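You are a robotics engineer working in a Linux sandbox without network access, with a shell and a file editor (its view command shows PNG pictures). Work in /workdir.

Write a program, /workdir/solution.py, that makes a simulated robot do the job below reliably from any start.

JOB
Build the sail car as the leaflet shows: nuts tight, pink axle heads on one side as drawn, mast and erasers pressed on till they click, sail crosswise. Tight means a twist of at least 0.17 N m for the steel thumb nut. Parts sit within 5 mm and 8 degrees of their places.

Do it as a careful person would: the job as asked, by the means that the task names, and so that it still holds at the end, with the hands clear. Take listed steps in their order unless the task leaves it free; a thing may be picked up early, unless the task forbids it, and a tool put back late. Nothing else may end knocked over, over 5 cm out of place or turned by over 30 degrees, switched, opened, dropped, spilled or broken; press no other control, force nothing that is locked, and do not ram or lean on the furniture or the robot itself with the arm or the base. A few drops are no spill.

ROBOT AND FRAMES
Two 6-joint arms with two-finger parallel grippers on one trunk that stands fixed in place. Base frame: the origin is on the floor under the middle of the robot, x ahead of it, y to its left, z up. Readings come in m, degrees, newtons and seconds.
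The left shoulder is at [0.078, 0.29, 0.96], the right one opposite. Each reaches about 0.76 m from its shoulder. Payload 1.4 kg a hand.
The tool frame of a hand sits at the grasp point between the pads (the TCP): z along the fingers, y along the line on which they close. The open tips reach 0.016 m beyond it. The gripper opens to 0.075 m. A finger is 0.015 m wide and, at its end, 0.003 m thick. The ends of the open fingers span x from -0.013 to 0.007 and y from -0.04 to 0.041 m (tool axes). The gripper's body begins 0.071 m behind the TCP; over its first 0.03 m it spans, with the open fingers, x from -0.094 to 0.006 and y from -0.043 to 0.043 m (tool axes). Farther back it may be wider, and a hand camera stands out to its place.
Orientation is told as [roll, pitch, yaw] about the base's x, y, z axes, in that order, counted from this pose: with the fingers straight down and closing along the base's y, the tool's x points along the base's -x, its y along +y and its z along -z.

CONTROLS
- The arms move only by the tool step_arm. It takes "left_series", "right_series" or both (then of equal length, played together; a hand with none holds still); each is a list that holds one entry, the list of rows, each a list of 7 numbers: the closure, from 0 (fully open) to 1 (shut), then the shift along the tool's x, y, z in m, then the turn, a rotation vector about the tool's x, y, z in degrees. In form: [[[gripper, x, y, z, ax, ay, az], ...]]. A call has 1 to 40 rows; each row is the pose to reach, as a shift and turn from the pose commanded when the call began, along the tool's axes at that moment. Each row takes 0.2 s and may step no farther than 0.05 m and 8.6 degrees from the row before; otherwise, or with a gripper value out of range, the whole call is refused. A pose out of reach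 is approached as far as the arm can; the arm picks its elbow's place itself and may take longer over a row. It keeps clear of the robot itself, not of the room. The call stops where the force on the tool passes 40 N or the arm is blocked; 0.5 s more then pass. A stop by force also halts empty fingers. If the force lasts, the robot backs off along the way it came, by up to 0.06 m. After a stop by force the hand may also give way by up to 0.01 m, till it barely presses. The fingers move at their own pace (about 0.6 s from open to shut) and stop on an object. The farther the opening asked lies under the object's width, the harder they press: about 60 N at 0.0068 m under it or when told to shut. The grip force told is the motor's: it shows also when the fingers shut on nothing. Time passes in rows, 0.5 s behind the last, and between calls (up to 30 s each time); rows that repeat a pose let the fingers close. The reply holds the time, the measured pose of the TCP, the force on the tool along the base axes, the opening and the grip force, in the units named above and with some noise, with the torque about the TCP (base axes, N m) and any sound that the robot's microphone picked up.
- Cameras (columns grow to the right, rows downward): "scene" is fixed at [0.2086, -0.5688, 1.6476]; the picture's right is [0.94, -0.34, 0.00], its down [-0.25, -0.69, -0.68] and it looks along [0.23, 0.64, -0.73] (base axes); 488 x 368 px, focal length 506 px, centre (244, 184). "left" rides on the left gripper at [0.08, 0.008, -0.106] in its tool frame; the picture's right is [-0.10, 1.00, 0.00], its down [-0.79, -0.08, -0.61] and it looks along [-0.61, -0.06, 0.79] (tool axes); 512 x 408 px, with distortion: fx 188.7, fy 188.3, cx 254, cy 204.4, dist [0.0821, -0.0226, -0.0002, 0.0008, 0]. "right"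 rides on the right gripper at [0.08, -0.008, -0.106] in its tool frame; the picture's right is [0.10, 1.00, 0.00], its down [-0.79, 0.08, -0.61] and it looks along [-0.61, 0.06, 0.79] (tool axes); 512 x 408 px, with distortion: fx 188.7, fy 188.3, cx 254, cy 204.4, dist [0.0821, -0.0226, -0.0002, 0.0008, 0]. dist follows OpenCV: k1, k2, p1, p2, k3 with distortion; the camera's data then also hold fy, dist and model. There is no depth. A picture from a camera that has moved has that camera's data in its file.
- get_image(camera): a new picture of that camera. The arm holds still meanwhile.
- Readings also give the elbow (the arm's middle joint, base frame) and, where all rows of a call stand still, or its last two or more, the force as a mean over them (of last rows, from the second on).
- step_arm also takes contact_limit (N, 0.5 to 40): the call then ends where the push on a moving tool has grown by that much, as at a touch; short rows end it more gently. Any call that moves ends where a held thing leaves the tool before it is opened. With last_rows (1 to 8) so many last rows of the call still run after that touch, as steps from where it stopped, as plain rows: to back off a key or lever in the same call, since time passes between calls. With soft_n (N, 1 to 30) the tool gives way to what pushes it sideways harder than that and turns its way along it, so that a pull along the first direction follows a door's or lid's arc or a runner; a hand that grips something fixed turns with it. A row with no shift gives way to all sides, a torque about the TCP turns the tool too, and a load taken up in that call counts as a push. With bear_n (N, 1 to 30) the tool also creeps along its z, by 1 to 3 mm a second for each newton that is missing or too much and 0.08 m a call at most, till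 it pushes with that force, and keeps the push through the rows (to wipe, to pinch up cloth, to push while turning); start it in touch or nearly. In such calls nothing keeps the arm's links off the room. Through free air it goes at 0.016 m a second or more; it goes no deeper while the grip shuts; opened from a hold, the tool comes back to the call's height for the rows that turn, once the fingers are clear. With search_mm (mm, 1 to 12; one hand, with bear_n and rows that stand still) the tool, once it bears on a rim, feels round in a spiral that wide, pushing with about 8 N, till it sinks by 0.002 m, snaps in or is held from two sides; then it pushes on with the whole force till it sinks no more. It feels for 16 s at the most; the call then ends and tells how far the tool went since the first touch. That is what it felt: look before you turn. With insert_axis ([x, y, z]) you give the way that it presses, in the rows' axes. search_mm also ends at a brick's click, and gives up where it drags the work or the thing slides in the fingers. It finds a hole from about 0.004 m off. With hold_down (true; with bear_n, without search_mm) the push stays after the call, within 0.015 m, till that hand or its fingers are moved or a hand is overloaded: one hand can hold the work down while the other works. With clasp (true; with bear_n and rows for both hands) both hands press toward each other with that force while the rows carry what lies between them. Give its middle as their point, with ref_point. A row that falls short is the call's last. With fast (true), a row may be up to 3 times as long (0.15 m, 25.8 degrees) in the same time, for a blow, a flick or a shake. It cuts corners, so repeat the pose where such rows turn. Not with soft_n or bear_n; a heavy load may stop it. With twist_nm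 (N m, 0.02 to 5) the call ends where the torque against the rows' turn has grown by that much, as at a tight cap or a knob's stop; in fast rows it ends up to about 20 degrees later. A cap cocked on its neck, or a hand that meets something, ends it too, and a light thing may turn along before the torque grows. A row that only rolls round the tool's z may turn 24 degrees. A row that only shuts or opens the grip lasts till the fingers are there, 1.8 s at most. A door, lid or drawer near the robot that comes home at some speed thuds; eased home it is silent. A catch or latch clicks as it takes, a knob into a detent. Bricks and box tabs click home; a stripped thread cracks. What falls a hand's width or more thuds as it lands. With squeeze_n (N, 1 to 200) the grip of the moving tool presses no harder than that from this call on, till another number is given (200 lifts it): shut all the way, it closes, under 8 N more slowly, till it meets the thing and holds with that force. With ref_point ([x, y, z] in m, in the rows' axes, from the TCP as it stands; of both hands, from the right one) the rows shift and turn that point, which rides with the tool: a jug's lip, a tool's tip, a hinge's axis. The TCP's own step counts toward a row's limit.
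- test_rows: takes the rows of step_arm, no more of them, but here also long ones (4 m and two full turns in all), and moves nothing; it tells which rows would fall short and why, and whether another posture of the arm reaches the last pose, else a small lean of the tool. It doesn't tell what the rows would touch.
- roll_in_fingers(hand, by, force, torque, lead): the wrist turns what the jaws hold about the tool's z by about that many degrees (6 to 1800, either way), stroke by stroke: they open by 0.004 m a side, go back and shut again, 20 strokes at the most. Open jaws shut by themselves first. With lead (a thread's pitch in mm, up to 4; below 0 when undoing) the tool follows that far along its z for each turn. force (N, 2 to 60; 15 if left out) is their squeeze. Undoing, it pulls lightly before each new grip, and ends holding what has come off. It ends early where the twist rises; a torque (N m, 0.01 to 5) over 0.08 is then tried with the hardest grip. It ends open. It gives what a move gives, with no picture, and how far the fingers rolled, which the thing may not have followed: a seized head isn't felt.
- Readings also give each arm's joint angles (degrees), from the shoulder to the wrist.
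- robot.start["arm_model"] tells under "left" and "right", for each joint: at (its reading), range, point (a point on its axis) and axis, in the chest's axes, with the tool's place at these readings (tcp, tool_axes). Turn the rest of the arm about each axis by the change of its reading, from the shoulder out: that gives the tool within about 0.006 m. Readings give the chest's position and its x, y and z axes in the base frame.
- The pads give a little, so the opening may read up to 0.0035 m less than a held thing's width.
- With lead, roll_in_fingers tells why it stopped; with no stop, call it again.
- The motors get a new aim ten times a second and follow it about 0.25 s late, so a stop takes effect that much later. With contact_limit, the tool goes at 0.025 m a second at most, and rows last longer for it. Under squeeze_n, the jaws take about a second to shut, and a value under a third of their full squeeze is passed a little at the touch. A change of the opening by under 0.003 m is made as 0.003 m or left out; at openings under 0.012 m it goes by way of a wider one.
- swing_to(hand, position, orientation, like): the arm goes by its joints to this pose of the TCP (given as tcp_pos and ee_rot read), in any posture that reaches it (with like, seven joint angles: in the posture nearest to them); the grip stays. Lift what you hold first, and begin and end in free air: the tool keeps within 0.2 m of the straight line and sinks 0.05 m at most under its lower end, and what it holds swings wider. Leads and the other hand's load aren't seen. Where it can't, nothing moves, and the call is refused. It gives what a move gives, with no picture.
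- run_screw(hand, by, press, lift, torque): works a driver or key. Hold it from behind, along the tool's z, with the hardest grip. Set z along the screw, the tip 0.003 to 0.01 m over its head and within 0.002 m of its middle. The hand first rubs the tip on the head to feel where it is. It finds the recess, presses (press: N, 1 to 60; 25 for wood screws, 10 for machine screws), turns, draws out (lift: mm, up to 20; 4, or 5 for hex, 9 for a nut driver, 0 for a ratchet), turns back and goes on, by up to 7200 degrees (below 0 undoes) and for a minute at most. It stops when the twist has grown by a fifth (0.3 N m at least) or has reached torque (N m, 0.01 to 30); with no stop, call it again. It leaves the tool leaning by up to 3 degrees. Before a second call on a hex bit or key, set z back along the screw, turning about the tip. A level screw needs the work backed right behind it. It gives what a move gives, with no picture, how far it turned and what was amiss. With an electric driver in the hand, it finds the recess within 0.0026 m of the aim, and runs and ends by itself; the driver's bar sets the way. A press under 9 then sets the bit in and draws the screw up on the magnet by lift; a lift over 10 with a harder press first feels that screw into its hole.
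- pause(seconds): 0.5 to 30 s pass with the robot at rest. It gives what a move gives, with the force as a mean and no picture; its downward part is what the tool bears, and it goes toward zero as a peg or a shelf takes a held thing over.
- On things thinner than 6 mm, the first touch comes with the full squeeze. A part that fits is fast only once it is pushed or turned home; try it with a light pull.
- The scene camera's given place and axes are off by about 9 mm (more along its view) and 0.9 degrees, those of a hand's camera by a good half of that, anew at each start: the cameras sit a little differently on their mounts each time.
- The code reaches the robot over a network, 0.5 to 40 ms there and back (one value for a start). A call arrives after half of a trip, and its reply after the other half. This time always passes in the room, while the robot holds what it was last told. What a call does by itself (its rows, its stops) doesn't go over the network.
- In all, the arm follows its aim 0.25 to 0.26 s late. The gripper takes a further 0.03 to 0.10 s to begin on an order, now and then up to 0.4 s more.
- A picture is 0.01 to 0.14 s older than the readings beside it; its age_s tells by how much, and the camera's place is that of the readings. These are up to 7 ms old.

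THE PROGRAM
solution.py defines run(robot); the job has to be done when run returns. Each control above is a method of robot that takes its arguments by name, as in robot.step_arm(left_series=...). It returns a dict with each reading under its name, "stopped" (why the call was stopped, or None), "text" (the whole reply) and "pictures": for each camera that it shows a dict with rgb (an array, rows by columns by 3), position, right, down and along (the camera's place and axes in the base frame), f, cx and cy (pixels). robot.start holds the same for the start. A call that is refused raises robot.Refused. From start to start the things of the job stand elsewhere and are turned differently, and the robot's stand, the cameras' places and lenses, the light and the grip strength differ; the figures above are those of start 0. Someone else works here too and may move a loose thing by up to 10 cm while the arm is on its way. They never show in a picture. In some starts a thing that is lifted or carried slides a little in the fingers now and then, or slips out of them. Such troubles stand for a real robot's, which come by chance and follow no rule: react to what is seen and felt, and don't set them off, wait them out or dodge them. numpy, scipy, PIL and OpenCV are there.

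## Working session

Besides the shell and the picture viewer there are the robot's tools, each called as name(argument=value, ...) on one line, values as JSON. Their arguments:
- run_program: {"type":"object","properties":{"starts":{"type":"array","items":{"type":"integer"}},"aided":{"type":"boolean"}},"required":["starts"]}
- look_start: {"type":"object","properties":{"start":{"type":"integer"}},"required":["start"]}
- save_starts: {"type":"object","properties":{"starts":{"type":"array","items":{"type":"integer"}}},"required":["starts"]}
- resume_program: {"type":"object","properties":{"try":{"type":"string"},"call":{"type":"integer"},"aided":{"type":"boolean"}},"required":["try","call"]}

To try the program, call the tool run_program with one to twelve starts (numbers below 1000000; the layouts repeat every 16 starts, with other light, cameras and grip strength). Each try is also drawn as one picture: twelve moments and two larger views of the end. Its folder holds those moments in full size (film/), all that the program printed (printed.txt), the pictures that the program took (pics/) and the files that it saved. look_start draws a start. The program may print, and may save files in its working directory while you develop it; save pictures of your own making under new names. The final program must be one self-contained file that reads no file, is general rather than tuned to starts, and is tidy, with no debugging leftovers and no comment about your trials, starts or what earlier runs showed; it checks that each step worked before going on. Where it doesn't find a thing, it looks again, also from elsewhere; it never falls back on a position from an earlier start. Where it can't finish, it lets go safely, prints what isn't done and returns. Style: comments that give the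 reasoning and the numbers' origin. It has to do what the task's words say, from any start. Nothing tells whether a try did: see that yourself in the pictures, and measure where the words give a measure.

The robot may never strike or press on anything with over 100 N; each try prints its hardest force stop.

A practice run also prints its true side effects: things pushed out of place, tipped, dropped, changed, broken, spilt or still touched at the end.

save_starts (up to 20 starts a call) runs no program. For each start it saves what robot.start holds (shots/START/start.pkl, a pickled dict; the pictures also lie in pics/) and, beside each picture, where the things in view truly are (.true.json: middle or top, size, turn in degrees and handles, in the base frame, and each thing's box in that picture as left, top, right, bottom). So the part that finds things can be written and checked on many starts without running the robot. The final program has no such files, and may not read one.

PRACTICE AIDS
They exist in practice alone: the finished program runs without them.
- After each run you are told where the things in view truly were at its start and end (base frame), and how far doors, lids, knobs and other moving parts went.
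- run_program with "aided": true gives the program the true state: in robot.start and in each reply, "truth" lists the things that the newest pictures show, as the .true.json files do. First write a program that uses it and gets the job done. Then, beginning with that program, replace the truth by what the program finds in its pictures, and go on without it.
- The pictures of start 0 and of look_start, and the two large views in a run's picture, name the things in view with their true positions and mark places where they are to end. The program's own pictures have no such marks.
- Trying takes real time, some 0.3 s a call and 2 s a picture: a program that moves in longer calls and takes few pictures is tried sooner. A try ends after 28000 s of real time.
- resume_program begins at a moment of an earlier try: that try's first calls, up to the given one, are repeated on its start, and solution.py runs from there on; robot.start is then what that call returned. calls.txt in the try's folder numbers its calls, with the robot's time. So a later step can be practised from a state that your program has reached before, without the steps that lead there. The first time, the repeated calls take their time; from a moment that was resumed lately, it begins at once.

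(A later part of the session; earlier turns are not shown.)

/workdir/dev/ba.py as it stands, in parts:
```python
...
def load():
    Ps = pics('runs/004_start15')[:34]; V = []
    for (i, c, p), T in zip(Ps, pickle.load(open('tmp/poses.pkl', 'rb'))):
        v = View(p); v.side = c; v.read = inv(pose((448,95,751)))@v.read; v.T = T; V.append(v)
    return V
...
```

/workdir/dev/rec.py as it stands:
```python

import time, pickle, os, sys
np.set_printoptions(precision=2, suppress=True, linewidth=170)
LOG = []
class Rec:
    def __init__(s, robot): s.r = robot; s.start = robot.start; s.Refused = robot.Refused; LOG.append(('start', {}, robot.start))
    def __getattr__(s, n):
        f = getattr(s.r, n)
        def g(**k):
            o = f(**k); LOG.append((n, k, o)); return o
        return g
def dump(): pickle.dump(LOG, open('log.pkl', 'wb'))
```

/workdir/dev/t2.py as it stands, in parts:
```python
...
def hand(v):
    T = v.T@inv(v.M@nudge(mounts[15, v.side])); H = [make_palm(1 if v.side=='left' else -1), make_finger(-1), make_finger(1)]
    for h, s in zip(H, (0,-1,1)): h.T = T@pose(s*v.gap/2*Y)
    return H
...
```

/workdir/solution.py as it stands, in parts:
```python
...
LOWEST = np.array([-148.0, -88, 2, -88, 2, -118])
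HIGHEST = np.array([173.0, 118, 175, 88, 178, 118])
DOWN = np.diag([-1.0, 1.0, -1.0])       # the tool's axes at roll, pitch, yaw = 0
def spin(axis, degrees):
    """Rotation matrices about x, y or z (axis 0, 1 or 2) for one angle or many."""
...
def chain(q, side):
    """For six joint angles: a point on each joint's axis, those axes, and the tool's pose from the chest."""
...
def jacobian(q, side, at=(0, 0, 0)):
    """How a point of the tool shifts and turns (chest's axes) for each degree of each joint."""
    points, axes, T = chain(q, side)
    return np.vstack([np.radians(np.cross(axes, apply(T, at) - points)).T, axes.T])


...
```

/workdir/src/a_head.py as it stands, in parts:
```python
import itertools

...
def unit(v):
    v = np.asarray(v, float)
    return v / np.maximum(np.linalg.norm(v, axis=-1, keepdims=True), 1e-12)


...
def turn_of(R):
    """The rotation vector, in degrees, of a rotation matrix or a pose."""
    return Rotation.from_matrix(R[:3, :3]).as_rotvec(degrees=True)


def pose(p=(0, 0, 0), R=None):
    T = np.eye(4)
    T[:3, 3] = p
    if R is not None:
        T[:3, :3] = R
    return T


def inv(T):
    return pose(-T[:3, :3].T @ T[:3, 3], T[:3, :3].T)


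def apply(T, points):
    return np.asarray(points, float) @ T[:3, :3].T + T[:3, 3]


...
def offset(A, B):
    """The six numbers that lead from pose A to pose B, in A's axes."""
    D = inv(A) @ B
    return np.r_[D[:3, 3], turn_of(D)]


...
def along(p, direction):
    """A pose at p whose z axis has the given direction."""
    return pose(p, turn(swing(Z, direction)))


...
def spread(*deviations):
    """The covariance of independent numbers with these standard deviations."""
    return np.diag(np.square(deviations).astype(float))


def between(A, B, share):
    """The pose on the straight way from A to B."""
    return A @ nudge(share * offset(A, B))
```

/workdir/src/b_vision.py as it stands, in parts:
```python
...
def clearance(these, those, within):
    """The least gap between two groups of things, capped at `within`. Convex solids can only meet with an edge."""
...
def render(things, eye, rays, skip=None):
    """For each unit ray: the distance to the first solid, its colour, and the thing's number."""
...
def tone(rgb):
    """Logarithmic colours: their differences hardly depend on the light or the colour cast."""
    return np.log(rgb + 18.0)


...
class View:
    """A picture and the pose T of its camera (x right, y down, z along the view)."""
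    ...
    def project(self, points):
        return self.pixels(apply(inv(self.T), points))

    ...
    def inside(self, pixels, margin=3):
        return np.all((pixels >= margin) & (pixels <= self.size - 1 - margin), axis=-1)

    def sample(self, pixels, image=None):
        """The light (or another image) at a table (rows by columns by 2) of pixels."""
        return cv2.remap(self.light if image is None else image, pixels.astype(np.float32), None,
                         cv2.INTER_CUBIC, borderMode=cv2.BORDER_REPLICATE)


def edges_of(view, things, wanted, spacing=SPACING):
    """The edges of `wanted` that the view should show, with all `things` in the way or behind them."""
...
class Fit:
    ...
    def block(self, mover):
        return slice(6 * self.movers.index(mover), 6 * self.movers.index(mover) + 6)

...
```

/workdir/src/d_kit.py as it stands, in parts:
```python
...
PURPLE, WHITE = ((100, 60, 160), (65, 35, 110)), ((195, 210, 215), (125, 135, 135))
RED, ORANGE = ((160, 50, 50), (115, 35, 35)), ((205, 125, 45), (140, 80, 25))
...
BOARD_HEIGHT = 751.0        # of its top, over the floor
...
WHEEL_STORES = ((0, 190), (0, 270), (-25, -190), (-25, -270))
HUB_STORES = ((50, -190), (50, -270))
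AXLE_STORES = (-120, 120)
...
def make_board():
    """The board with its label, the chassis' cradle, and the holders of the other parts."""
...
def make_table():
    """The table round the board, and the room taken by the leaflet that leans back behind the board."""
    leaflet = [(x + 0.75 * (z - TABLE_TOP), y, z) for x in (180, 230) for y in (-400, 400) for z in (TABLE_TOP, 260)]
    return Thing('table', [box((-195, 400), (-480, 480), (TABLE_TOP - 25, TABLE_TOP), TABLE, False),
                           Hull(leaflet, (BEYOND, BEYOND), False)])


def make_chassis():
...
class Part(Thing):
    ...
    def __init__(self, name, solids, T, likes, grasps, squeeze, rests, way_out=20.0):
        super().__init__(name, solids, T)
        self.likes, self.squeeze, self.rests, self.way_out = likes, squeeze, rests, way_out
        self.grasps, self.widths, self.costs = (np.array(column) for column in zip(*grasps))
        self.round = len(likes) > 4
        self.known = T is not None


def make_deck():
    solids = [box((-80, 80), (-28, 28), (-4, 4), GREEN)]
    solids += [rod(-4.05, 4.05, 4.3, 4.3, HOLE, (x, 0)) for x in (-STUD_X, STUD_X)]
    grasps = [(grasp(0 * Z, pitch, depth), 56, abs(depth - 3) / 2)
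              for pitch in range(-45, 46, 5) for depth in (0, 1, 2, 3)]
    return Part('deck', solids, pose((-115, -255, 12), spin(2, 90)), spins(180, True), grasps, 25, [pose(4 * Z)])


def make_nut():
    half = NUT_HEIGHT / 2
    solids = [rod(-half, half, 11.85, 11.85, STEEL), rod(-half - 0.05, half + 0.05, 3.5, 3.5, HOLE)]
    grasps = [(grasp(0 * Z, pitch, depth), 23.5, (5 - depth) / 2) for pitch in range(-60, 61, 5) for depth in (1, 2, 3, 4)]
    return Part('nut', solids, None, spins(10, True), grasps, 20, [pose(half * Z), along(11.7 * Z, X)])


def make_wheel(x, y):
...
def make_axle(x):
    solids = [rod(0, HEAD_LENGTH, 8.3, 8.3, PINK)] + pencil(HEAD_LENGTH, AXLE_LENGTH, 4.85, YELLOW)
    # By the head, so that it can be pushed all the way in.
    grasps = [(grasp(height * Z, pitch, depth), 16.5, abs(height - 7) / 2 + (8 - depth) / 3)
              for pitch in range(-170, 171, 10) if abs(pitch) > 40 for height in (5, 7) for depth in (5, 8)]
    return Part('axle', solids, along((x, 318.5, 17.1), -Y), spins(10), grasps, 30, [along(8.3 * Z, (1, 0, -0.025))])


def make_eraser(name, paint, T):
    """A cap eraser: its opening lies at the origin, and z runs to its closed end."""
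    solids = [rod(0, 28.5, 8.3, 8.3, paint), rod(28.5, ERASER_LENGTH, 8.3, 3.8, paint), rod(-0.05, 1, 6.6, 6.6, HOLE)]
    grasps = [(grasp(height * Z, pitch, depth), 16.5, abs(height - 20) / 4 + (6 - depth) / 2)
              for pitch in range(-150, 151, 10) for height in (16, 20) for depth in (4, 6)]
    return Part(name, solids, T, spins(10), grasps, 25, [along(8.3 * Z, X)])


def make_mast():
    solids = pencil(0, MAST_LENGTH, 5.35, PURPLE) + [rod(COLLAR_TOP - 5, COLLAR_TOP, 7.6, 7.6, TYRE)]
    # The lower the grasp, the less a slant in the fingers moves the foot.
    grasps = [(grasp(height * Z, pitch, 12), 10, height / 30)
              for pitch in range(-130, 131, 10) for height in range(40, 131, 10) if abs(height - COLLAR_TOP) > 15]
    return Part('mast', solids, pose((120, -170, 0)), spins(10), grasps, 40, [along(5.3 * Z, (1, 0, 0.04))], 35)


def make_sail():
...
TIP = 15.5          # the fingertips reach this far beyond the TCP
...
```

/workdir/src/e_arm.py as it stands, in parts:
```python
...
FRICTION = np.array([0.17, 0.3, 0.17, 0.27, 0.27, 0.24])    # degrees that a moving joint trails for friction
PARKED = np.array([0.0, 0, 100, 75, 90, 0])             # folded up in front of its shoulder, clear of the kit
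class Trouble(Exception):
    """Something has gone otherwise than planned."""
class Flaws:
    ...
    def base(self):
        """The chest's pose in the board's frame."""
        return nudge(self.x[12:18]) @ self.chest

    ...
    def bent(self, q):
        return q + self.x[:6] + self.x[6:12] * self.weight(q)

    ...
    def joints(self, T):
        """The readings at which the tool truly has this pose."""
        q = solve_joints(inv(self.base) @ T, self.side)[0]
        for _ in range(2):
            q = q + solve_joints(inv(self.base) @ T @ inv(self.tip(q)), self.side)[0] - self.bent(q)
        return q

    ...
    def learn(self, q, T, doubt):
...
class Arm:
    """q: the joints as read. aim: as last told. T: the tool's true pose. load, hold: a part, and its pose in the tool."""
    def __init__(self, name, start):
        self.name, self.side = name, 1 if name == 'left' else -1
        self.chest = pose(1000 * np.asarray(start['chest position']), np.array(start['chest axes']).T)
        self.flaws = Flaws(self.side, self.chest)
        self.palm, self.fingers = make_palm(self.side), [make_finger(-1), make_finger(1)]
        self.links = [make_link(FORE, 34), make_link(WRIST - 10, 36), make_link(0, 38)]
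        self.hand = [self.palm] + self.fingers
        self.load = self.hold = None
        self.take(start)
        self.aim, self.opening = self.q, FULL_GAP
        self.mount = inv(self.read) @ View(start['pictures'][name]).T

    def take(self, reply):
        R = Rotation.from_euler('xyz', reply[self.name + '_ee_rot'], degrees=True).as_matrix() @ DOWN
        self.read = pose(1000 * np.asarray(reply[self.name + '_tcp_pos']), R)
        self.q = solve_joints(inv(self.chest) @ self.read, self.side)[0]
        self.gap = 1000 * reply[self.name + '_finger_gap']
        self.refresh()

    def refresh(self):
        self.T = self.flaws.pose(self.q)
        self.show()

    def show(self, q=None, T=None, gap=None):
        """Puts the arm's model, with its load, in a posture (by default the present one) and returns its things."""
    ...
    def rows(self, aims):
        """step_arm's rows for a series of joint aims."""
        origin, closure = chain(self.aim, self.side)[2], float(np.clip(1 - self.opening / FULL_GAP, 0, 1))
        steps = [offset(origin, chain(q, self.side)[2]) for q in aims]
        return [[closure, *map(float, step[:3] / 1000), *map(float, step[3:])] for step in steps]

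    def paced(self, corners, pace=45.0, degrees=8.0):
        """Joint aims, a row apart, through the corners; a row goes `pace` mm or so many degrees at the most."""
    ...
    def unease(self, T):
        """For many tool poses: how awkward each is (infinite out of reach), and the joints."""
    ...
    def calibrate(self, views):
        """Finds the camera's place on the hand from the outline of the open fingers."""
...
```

```bash
cd /workdir; sed -i 's/        self.aim, self.opening = self.q, FULL_GAP/        self.aim, self.droop, self.opening = self.q, np.zeros(6), FULL_GAP/' src/e_arm.py
cat > src/f_move.py <<'EOF'


# ---------------------------------------------------------------------------------------------
# Moving among the things.
# ---------------------------------------------------------------------------------------------

class Moving:
    """The two arms, the things on the table, and the ways to move the one among the other."""

    def __init__(self, robot):
        self.robot, self.heard = robot, ''
        self.left, self.right = self.arms = Arm('left', robot.start), Arm('right', robot.start)
        self.board, self.table, self.chassis = make_board(), make_table(), make_chassis()
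        self.deck, self.mast, self.sail = make_deck(), make_mast(), make_sail()
        self.nuts = [make_nut(), make_nut()]
        self.wheels = [make_wheel(x, y) for x, y in WHEEL_STORES]
        self.axles = [make_axle(x) for x in AXLE_STORES]
        self.hubs = [make_eraser('hub eraser', WHITE, along((x, y + 18.2, 8.3), -Y)) for x, y in HUB_STORES]
        self.cap = make_eraser('mast eraser', ORANGE, None)
        self.parts = [self.deck, *self.nuts, *self.wheels, *self.axles, *self.hubs, self.mast, self.sail, self.cap]

    def other(self, arm):
        return self.right if arm is self.left else self.left

    def standing(self, but=()):
        """The things whose places are known and that no hand holds."""
        loads = [arm.load for arm in self.arms]
        things = [self.board, self.table, self.chassis] + [p for p in self.parts if p.known and p not in loads]
        return [thing for thing in things if thing not in but]

    def call(self, control, **arguments):
        reply = getattr(self.robot, control)(**arguments)
        for arm in self.arms:
            arm.take(reply)
        self.heard += ' '.join(line for line in reply['text'].splitlines() if 'sound' in line or 'heard' in line)
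        return reply

    def anchor(self, arm):
        """Rows count from the pose last told, which no reading gives; swing_to tells the arm a known one."""
        aim = arm.q
        rot = Rotation.from_matrix(arm.read[:3, :3] @ DOWN).as_euler('xyz', degrees=True)
        try:
            self.call('swing_to', hand=arm.name, position=list(arm.read[:3, 3] / 1000), orientation=list(rot))
        except self.robot.Refused:
            pass
        arm.aim = aim

    def send(self, series, **options):
        """Plays each arm's joint aims, a row each."""
        limit = 3 if options.get('fast') else 1
        for arm, aims in series.items():
            series[arm] = []
            for a, b in zip([arm.aim] + aims, aims):
                step = offset(chain(a, arm.side)[2], chain(b, arm.side)[2])
                n = 1 + int(max(np.linalg.norm(step[:3]) / 48, np.linalg.norm(step[3:]) / 8.3) / limit)
                series[arm] += list(np.linspace(a, b, n + (n > 1) + 1)[1:])
        length = max(map(len, series.values()))
        for first in range(0, length, 40):
            part = {arm: (aims + aims[-1:] * length)[first:min(first + 40, length)] for arm, aims in series.items()}
            reply = self.call('step_arm', **{arm.name + '_series': [arm.rows(aims)] for arm, aims in part.items()}, **options)
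            for arm, aims in part.items():
                arm.aim = arm.q if reply['stopped'] else aims[-1]
            if reply['stopped']:
                raise Trouble(reply['stopped'])

    def grip(self, arm, opening, squeeze=None):
        arm.opening = opening
        self.send({arm: [arm.aim]}, **({'squeeze_n': float(squeeze)} if squeeze else {}))

    def follow(self, arm, corners, pace, free=True, **options):
        """Takes the joints through these readings. Each aim leads by the joint's friction and droop."""
        leads = [FRICTION * np.clip((b - a) / 0.2, -1, 1) for a, b in zip([arm.q] + corners, corners)]
        aims = [q + lead + arm.droop for q, lead in zip(corners, leads)]
        self.send({arm: arm.paced([arm.aim] + aims, pace, 24 if options.get('fast') else min(8, pace / 3))}, **options)
        if free:
            arm.droop = arm.droop + 0.3 * np.clip(corners[-1] - arm.q, -1, 1)

    def glide(self, arm, T, pace=14.0, free=True):
        """Moves the tool in a straight line. free: nothing is going to be touched."""
        step = offset(arm.T, T)
        n = 1 + int(np.linalg.norm(step[:3]) / 25 + np.linalg.norm(step[3:]) / 8)
        self.follow(arm, [arm.flaws.joints(between(arm.T, T, (i + 1) / n)) for i in range(n)], pace, free)

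    def home_in(self, arm, T, at, tolerance, slack=None, tries=5):
        """
        The joints stick and slip, so a move ends a mm or two off. This corrects the aims till the tool's point
        `at` is within the tolerance of where pose T has it; along the direction `slack` it may be 2.5 times that.
        """
        care = np.eye(3) if slack is None else np.eye(3) - 0.6 * np.outer(slack, slack)
        for left in range(tries, -1, -1):
            miss, tilt = care @ (apply(T, at) - apply(arm.T, at)), turn_of(T @ inv(arm.T))
            if np.linalg.norm(miss) < tolerance and np.linalg.norm(tilt) < 1.5 or not left:
                return np.linalg.norm(miss) < tolerance
            R = arm.flaws.base[:3, :3]
            J = block_diag(care @ R, 0.7 * R) @ jacobian(arm.flaws.bent(arm.q), arm.side, at)
            step = np.linalg.solve(J.T @ J + 0.5 * np.eye(6), J.T @ np.r_[miss, 0.7 * tilt])
            bound = 2.5 * FRICTION + np.abs(step)
            self.send({arm: [arm.q + arm.droop + np.clip(arm.aim + 0.9 * step - arm.q - arm.droop, -bound, bound)]})

    def room(self, arm, q, within, but=(), alone=False):
        """How far the arm with its load would be from everything else at these joint readings."""
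        things = self.standing(but) + ([] if alone else self.other(arm).things)
        gap = clearance(arm.show(q, None, max(arm.gap, arm.opening)), things, within)
        arm.show()
        return gap

    def passable(self, arm, a, b, ends, but):
        """Whether the joints' straight way from a to b is clear: by 18 mm, or less near the trip's tight ends."""
        length, share = np.abs(b - a) @ [9, 9, 8, 4.5, 4, 2.2] / 1.6 + 1e-6, 0.0      # about the mm that the hand goes
        while share < 1:
            q = a + share * (b - a)
            p = chain(q, arm.side)[2][:3, 3]
            need = min([18] + [gap + 0.12 * np.linalg.norm(p - end) for end, gap in ends])
            gap = self.room(arm, q, need + 30, but)
            if gap < need:
                return False
            share += max(8, gap - need / 2) / length
        return True

    def travel(self, arm, goal, but=(), then=None):
        """Takes the arm round the things to a tool pose or to joint readings, and then straight on to `then`."""
        goal = arm.flaws.joints(goal) if goal.ndim == 2 else goal
        ends = [(chain(q, arm.side)[2][:3, 3], 0.6 * self.room(arm, q, 30, but) - 1.5) for q in (arm.q, goal)]
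        # Leaning the upper arm back lifts the hand; bending the elbow with it draws the hand in as well.
        lifts = [np.array([0, -back, bend, -bend / 2, 0, 0]) for back, bend in ((0, 0), (4, 0), (10, 0), (20, 5), (25, 25))]
        ways = sorted(([arm.q + a, goal + b] for a in lifts for b in lifts),
                      key=lambda way: sum(np.abs(np.diff([arm.q] + way + [goal], axis=0)) @ [1, 1, 1, 0.5, 0.5, 0.5]))
        ways += [[arm.q + a, PARKED, goal + b] for a in lifts for b in lifts]
        known = {}
        for way in ways:
            corners = [arm.q] + way + [goal]
            for a, b in sorted(zip(corners, corners[1:]), key=lambda leg: np.abs(leg[0] - leg[1]).sum()):
                key = (*a, *b)
                if key not in known:
                    known[key] = (b > LOWEST).all() and (b < HIGHEST).all() and self.passable(arm, a, b, ends, but)
                if not known[key]:
                    break
            else:
                corners = [b for a, b in zip(corners, corners[1:]) if np.abs(b - a).max() > 0] or [goal]
                return self.follow(arm, corners, 45)
        raise Trouble('no free way for the %s hand' % arm.name)

    def park(self, arm):
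        if np.abs(arm.q - PARKED).max() > 5:
            self.travel(arm, PARKED)
EOF
cat > src/g_see.py <<'EOF'


# ---------------------------------------------------------------------------------------------
# Finding the board, the hands and the parts.
# ---------------------------------------------------------------------------------------------

# How far off a thing may be, in mm and degrees: standing on a level top, anywhere, and between the pads.
LEVEL, ANYHOW = spread(1.5, 1.5, 0.3, 0.5, 0.5, 3), spread(2, 2, 2, 5, 5, 5)
SNUG, SLIPPED = spread(1, 0.4, 1, 0.6, 2, 0.6), spread(5, 0.5, 5, 1.5, 12, 1.5)
CRADLED = spread(0.4, 0.4, 0.05, 0.05, 0.05, 0.3)
SEEN = 0.5      # a thing counts as seen where this share of its edges is found; chance gives up to 0.35


def hues(rgb):
    tones = tone(rgb)
    return (tones - tones.mean(-1, keepdims=True)).astype(np.float32)


class Seeing(Moving):

    def shoot(self, arm):
        view = View(self.robot.get_image(camera=arm.name)['pictures'][arm.name])
        view.T = arm.T @ arm.mount
        return view

    def find_board(self, views):
        """Lays the pictures flat on the board's level and slides the kit's plan over them. Returns its pose."""
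        cell = 5.0
        floor = np.dstack(np.broadcast_arrays(np.arange(100, 900, cell)[:, None], np.arange(-700, 800, cell), BOARD_HEIGHT))
        flat = np.zeros(floor.shape, np.float32)
        for view in views:
            px = view.project(floor)
            colours = hues(view.sample(px, view.rgb).clip(0, 255)) - np.median(hues(view.rgb[::4, ::4]), axis=(0, 1))
            flat += np.clip(colours, -0.3, 0.3) * view.inside(px)[..., None]
        xs, ys = np.arange(-250, 251, cell), np.arange(-450, 451, cell)
        eye, points = 5000 * Z, np.dstack(np.broadcast_arrays(xs[:, None], ys, 0.0)).reshape(-1, 3)
        plan = hues(render(self.standing(), eye, unit(points - eye))[1]).reshape(len(xs), len(ys), 3)
        near = ((np.abs(xs) < 185)[:, None] & (np.abs(ys) < 390))
        plan = (plan - plan[near].mean(0)) * near[..., None]
        best = (-np.inf,)
        for yaw in range(-30, 31, 3):
            turned_plan = cv2.warpAffine(plan, cv2.getRotationMatrix2D((len(ys) // 2, len(xs) // 2), yaw, 1), plan.shape[1::-1])
            _, score, _, (j, i) = cv2.minMaxLoc(cv2.matchTemplate(flat, turned_plan, cv2.TM_CCORR))
            best = max(best, (score, i, j, yaw))
        _, i, j, yaw = best
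        return pose(floor[i + len(xs) // 2, j + len(ys) // 2], spin(2, yaw))

    def survey(self):
        """Finds the board, each camera's mount and the first true place of each hand."""
        starts = {name: View(picture) for name, picture in self.robot.start['pictures'].items()}
        evidence = list(starts.values())
        for arm in self.arms:
            self.anchor(arm)
        for arm in self.arms:
            views, calibrated = [starts[arm.name]], False
            for x, y, distance in ((-40, 70, 300), (-20, 130, 340), (-60, 0, 380), (0, 200, 300)):
                if not self.left.flaws.fixes:
                    board = self.find_board(evidence)
                    for each in self.arms:
                        each.flaws.chest = inv(board) @ each.chest
                        each.refresh()
                self.watch(arm, [(x, arm.side * y, 0)], distance, room=60)
                view = self.shoot(arm)
                views.append(view)
                evidence.append(copy.copy(view))
                evidence[-1].T = arm.read @ arm.mount
                calibrated = calibrated or arm.calibrate(views)
                view.T = arm.T @ arm.mount
                if calibrated and self.study({arm: view})[arm]:
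                    break
            else:
                raise Trouble('the %s hand finds no kit board' % arm.name)

    def study(self, views, doubts=None, strained=False):
        """
        Fits the hands' views and the things in `doubts` (thing: covariance). A hand learns from its view unless
        it is `strained` by pressing. Tells for each arm and thing whether it was seen; if not, it stays as it was.
        """
        loose, riders, doubts = {}, {}, doubts or {}
        for arm, view in views.items():
            loose[view] = arm.T, 2 * arm.flaws.doubt(arm.q) + strained * spread(3, 3, 3, 1, 1, 1)
            riders.update({thing: view for thing in arm.hand + [arm.load] * bool(arm.load)})
        holders = {arm.load: arm for arm in self.arms}
        for thing, doubt in doubts.items():
            loose[thing] = holders[thing].T @ pose(10 * Z) if thing in holders else pose(thing.centre), doubt
        things = self.standing(doubts) + [t for t in doubts if t not in holders] + self.left.things + self.right.things
        marks = [self.board, self.chassis] + [p for p in self.parts if p.stored and p not in doubts]
        fit = Fit(list(views.values()), things, marks + list(doubts), loose, riders)
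        seen = {thing: fit.share([thing]) > SEEN for thing in doubts}
        seen.update({arm: fit.share(marks, view) > 0.4 for arm, view in views.items()})
        self.note(fit, views, marks, doubts)
        for thing in doubts:
            if not seen[thing]:
                thing.T = fit.homes[thing]
            elif thing in holders:
                holders[thing].hold = inv(holders[thing].palm.T) @ thing.T
        for arm, view in views.items():
            if seen[arm] and not strained:
                arm.flaws.learn(arm.q, view.T @ inv(arm.mount), fit.doubt(view))
        for arm in self.arms:
            arm.refresh()
        self.views = views
        return seen

    def note(self, *arguments):
        pass

    def look(self, arms, doubts=None, strained=False):
        return self.study({arm: self.shoot(arm) for arm in arms}, doubts, strained)

    def watch(self, arm, points, distance, across=None, room=22):
        """
        Takes a hand to where its camera sees the points from about that distance: from high up, or, given
        directions `across`, as squarely across them as it can.
        """
        points = np.array(points, float)
        # The fingers fill the lower half of the picture, so the points are put into the upper one.
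        sights = unit([(x, y, 1) for x in (-0.45, 0, 0.45) for y in (-0.65, -0.35)])
        turns = np.array([spin(2, yaw) @ spin(0, roll) @ spin(1, -pitch) @ DOWN for yaw in range(-150, 151, 15)
                          for pitch in range(-10, 71, 10) for roll in (-20, 0, 20)])
        poses = np.tile(np.eye(4), (len(turns), len(sights), 1, 1))
        lines = np.einsum('tij,sj->tsi', turns @ arm.mount[:3, :3], sights)
        poses[..., :3, :3] = turns[:, None]
        poses[..., :3, 3] = points.mean(0) - distance * lines - (turns @ arm.mount[:3, 3])[:, None]
        cost, q = arm.unease(poses)
        cost += np.abs(q - arm.q) @ [1, 1, 1, 0.5, 0.5, 0.5] / 100 + 2 * np.abs(sights[:, 0])
        cost += 3 * (1 + lines[..., 2]) if across is None else sum(8 * (lines @ unit(d)) ** 2 for d in across)
        cost += 30 * np.maximum(lines[..., 2] + 0.4, 0)       # looking down, it has the board in view as well
        cost[poses[..., 2, 3] < room + TIP] = np.inf
        for i in np.argsort(cost, axis=None)[:400]:
            i = np.unravel_index(i, cost.shape)
            eye = (poses[i] @ arm.mount)[:3, 3]
            if cost[i] == np.inf:
                break
            if self.room(arm, q[i], room) < room:
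                continue
            far = render(self.standing() + self.other(arm).things + arm.show(q[i], poses[i]), eye, unit(points - eye))[0]
            arm.show()
            if (far > np.linalg.norm(points - eye, axis=1) - 14).all():
                try:
                    return self.travel(arm, poses[i])
                except Trouble as trouble:
                    if 'no free way' not in str(trouble):
                        raise
        raise Trouble('no place from which the %s hand sees it' % arm.name)
EOF
sed -i 's/^import itertools/import copy\nimport itertools/' src/a_head.py
sed -i 's/        self.known = T is not None/        self.known = self.stored = T is not None/' src/d_kit.py
cat > dev/dbg.py <<'EOF'

def _overlay(view, things, wanted, z=2, hand=()):
    im = cv2.resize(view.rgb.astype(np.uint8), None, fx=z, fy=z, interpolation=cv2.INTER_CUBIC)
    e = edges_of(view, things, wanted, 3)
    for p in view.project(e.points):
        q = np.rint((p+0.5)*z-0.5).astype(int); im[q[1], q[0]] = (255, 0, 0)
    return im
_N = [0]
def _note(self, fit, views, marks, doubts):
    _N[0] += 1; s = 'L%d #%d' % (_N[0], len(LOG)-1)
    for arm, v in views.items():
        s += ' %s %.2f n%d x%s' % (arm.name[0], fit.share(marks, v), sum(len(e) for e in fit.sets if e.view is v), np.round(fit.x[fit.block(v)], 1))
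        if SAVE: cv2.imwrite('look%03d%s.jpg' % (_N[0], arm.name[0]), _overlay(v, fit.things, fit.wanted)[..., ::-1], [1, 90])
    for t in doubts: s += ' | %s %.2f x%s p%s' % (t.name, fit.share([t]), np.round(fit.x[fit.block(t)], 1), np.round(t.p, 1))
    print(s)
SAVE = True
Seeing.note = _note
EOF
cat > dev/e6.py <<'EOF'
def run(robot):
    robot = Rec(robot); out = []
    try:
        t = time.process_time(); c = Seeing(robot); c.survey(); print(inv(c.left.flaws.chest)[:3,3], time.process_time()-t)
        for arm in c.arms: print(arm.name, arm.mount[:3,3], arm.flaws.x)
        for arm, p, d in ((c.right, (-110,-60,0), 220), (c.left, (-110,60,0), 220), (c.left, (60,80,0), 220), (c.right, (60,-80,0), 220)):
            if arm is c.left: c.park(c.right)
            else: c.park(c.left)
            c.watch(arm, [p], d); c.look([arm]); out.append((arm.name, c.views[arm], arm.T.copy()))
        print(time.process_time()-t)
    finally:
        dump(); pickle.dump([(n, v.T, T) for n, v, T in out], open('views.pkl', 'wb'))
EOF
cat > mk.sh <<'EOF'
#!/bin/bash
# usage: mk.sh [dev files...]  -> solution.py
cd /workdir; cat src/[a-i]_*.py dev/rec.py dev/dbg.py "$@" > solution.py; python -m py_compile solution.py
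EOF
chmod +x mk.sh; ./mk.sh dev/e6.py; cat > dev/t3.py <<'EOF'
exec(open('solution.py').read())
class Rb: Refused=Exception
for st in range(16):
    Rb.start = pickle.load(open(f'shots/{st}/start.pkl','rb')); t=time.time(); c = Seeing(Rb); t1=time.time()
    V = {n: View(p) for n,p in Rb.start['pictures'].items()}
    B = c.find_board(list(V.values())); t2=time.time(); m=[a.mount.copy() for a in c.arms]
    print(st, B[:2,3], turn_of(B)[2].round(), [a.calibrate([V[a.name]]) for a in c.arms], [offset(x,a.mount)[:3] for x,a in zip(m,c.arms)], np.round([t1-t,t2-t1,time.time()-t2],2))
EOF
python dev/t3.py
```

```text
0 [505.  95.] 0.0 [np.True_, np.True_] [array([ 2.54, -0.99,  7.67]), array([ -3.35,   2.93, -12.24])] [0.1  0.14 0.2 ]
1 [495.  40.] 0.0 [np.True_, np.True_] [array([ 6.38, -0.07, -0.84]), array([2.61, 0.96, 1.63])] [0.1  0.13 0.18]
2 [495. 115.] 3.0 [np.True_, np.True_] [array([  2.78,   4.5 , -13.29]), array([-5.78,  2.07,  4.61])] [0.1  0.13 0.19]
3 [495.  85.] 0.0 [np.True_, np.True_] [array([7.41, 3.57, 0.3 ]), array([-1.71,  4.64, -1.28])] [0.1  0.13 0.17]
4 [495.  10.] 0.0 [np.True_, np.True_] [array([-4.22,  4.22, -3.54]), array([ 1.29, -0.99,  5.1 ])] [0.1  0.13 0.17]
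5 [440.  40.] 0.0 [np.True_, np.True_] [array([2.8 , 0.27, 2.59]), array([-3.68, -3.18,  0.71])] [0.1  0.13 0.18]
6 [440.  85.] 3.0 [np.True_, np.True_] [array([ 6.52, -3.98,  0.61]), array([ 2.86, -0.11, -4.28])] [0.1  0.13 0.18]
7 [500.  45.] 0.0 [np.True_, np.True_] [array([-2.42,  0.5 , 12.09]), array([1.26, 3.54, 2.02])] [0.1  0.13 0.17]
8 [435.  15.] 0.0 [np.True_, np.True_] [array([-0.31,  4.08,  8.13]), array([ 1.69, -1.95,  2.43])] [0.1  0.13 0.17]
9 [495.  40.] 3.0 [np.True_, np.True_] [array([ 5.94, -0.89,  4.2 ]), array([-0.52,  1.01, -5.01])] [0.12 0.13 0.17]
10 [495.  50.] 0.0 [np.True_, np.True_] [array([ 2.37,  1.48, -4.25]), array([ 1.11,  1.27, -2.51])] [0.1  0.13 0.17]
11 [490.   5.] 0.0 [np.True_, np.True_] [array([-4.11,  4.74, -9.38]), array([-5.73, -0.4 ,  7.68])] [0.1  0.14 0.18]
12 [485.  90.] -3.0 [np.True_, np.True_] [array([ 2.71,  5.86, -0.3 ]), array([0.65, 6.63, 0.36])] [0.1  0.14 0.18]
13 [435. 105.] 0.0 [np.True_, np.True_] [array([-0.89,  4.  , -5.47]), array([5.38, 2.37, 6.75])] [0.1  0.14 0.18]
14 [445. 150.] 3.0 [np.True_, np.True_] [array([-1.21,  4.56,  1.42]), array([-0.99,  0.6 ,  5.24])] [0.1  0.14 0.18]
15 [445.  80.] 0.0 [np.True_, np.True_] [array([4.03, 4.53, 1.8 ]), array([ 5.64, -4.03, -0.78])] [0.1  0.13 0.17]
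```

```bash
cd /workdir && ls -la . src dev runs && wc -l src/*.py && cat mk.sh
```

```text
.:
total 120
drwxr-xr-x 10 agent agent  4096 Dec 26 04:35 .
drwxr-xr-x 22 root  root   4096 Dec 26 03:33 ..
drwxr-xr-x  2 agent agent  4096 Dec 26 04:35 __pycache__
drwxr-xr-x  2 agent agent  4096 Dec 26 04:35 dev
-rwxr-xr-x  1 agent agent   165 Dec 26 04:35 mk.sh
drwxr-xr-x  2 agent agent  4096 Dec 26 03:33 pics
drwxr-xr-x  9 agent agent  4096 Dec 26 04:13 runs
drwxr-xr-x 18 agent agent  4096 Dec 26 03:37 shots
-rw-r--r--  1 agent agent 70905 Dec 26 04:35 solution.py
drwxr-xr-x  2 agent agent  4096 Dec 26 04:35 src
drwxr-xr-x  3 agent agent  4096 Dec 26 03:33 start0
drwxr-xr-x  2 agent agent  4096 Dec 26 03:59 tmp

dev:
total 100
drwxr-xr-x  2 agent agent 4096 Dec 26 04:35 .
drwxr-xr-x 10 agent agent 4096 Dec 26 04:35 ..
-rw-r--r--  1 agent agent  717 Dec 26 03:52 armfit.py
-rw-r--r--  1 agent agent 1747 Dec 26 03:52 armfit2.py
-rw-r--r--  1 agent agent 3963 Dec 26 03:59 ba.py
-rw-r--r--  1 agent agent 2811 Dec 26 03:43 base.py
-rw-r--r--  1 agent agent  902 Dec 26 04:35 dbg.py
-rw-r--r--  1 agent agent 1082 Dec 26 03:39 e1.py
-rw-r--r--  1 agent agent 2182 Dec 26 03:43 e2.py
-rw-r--r--  1 agent agent 1895 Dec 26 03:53 e3.py
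-rw-r--r--  1 agent agent 3336 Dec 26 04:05 e4.py
-rw-r--r--  1 agent agent 3885 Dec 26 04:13 e5.py
-rw-r--r--  1 agent agent  710 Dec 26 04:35 e6.py
-rw-r--r--  1 agent agent 7215 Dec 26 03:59 geo.py
-rw-r--r--  1 agent agent 1723 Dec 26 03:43 kin.py
-rw-r--r--  1 agent agent  443 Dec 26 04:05 rec.py
-rw-r--r--  1 agent agent  727 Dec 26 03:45 sheet.py
-rw-r--r--  1 agent agent 1775 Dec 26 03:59 t1.py
-rw-r--r--  1 agent agent 1956 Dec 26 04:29 t2.py
-rw-r--r--  1 agent agent  525 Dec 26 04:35 t3.py
-rw-r--r--  1 agent agent 5955 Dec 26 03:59 wire.py
-rw-r--r--  1 agent agent 6079 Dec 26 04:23 wire2.py

runs:
total 36
drwxr-xr-x  9 agent agent 4096 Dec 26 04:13 .
drwxr-xr-x 10 agent agent 4096 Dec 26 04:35 ..
drwxr-xr-x  3 agent agent 4096 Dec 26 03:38 002_start10
drwxr-xr-x  4 agent agent 4096 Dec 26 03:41 003_start0
drwxr-xr-x  4 agent agent 4096 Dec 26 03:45 004_start15
drwxr-xr-x  4 agent agent 4096 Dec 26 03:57 005_start15
drwxr-xr-x  4 agent agent 4096 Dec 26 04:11 006_start15
drwxr-xr-x  4 agent agent 4096 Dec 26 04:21 007_start3
drwxr-xr-x  4 agent agent 4096 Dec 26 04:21 007_start4

src:
total 80
drwxr-xr-x  2 agent agent  4096 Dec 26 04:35 .
drwxr-xr-x 10 agent agent  4096 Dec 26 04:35 ..
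-rw-r--r--  1 agent agent  2567 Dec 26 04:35 a_head.py
-rw-r--r--  1 agent agent 24441 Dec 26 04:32 b_vision.py
-rw-r--r--  1 agent agent  3226 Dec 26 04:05 c_kin.py
-rw-r--r--  1 agent agent 11853 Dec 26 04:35 d_kit.py
-rw-r--r--  1 agent agent 10780 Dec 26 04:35 e_arm.py
-rw-r--r--  1 agent agent  8157 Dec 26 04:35 f_move.py
-rw-r--r--  1 agent agent  7826 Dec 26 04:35 g_see.py
   98 src/a_head.py
  480 src/b_vision.py
   61 src/c_kin.py
  207 src/d_kit.py
  201 src/e_arm.py
  145 src/f_move.py
  145 src/g_see.py
 1337 total
#!/bin/bash
# usage: mk.sh [dev files...]  -> solution.py
cd /workdir; cat src/[a-i]_*.py dev/rec.py dev/dbg.py "$@" > solution.py; python -m py_compile solution.py
```

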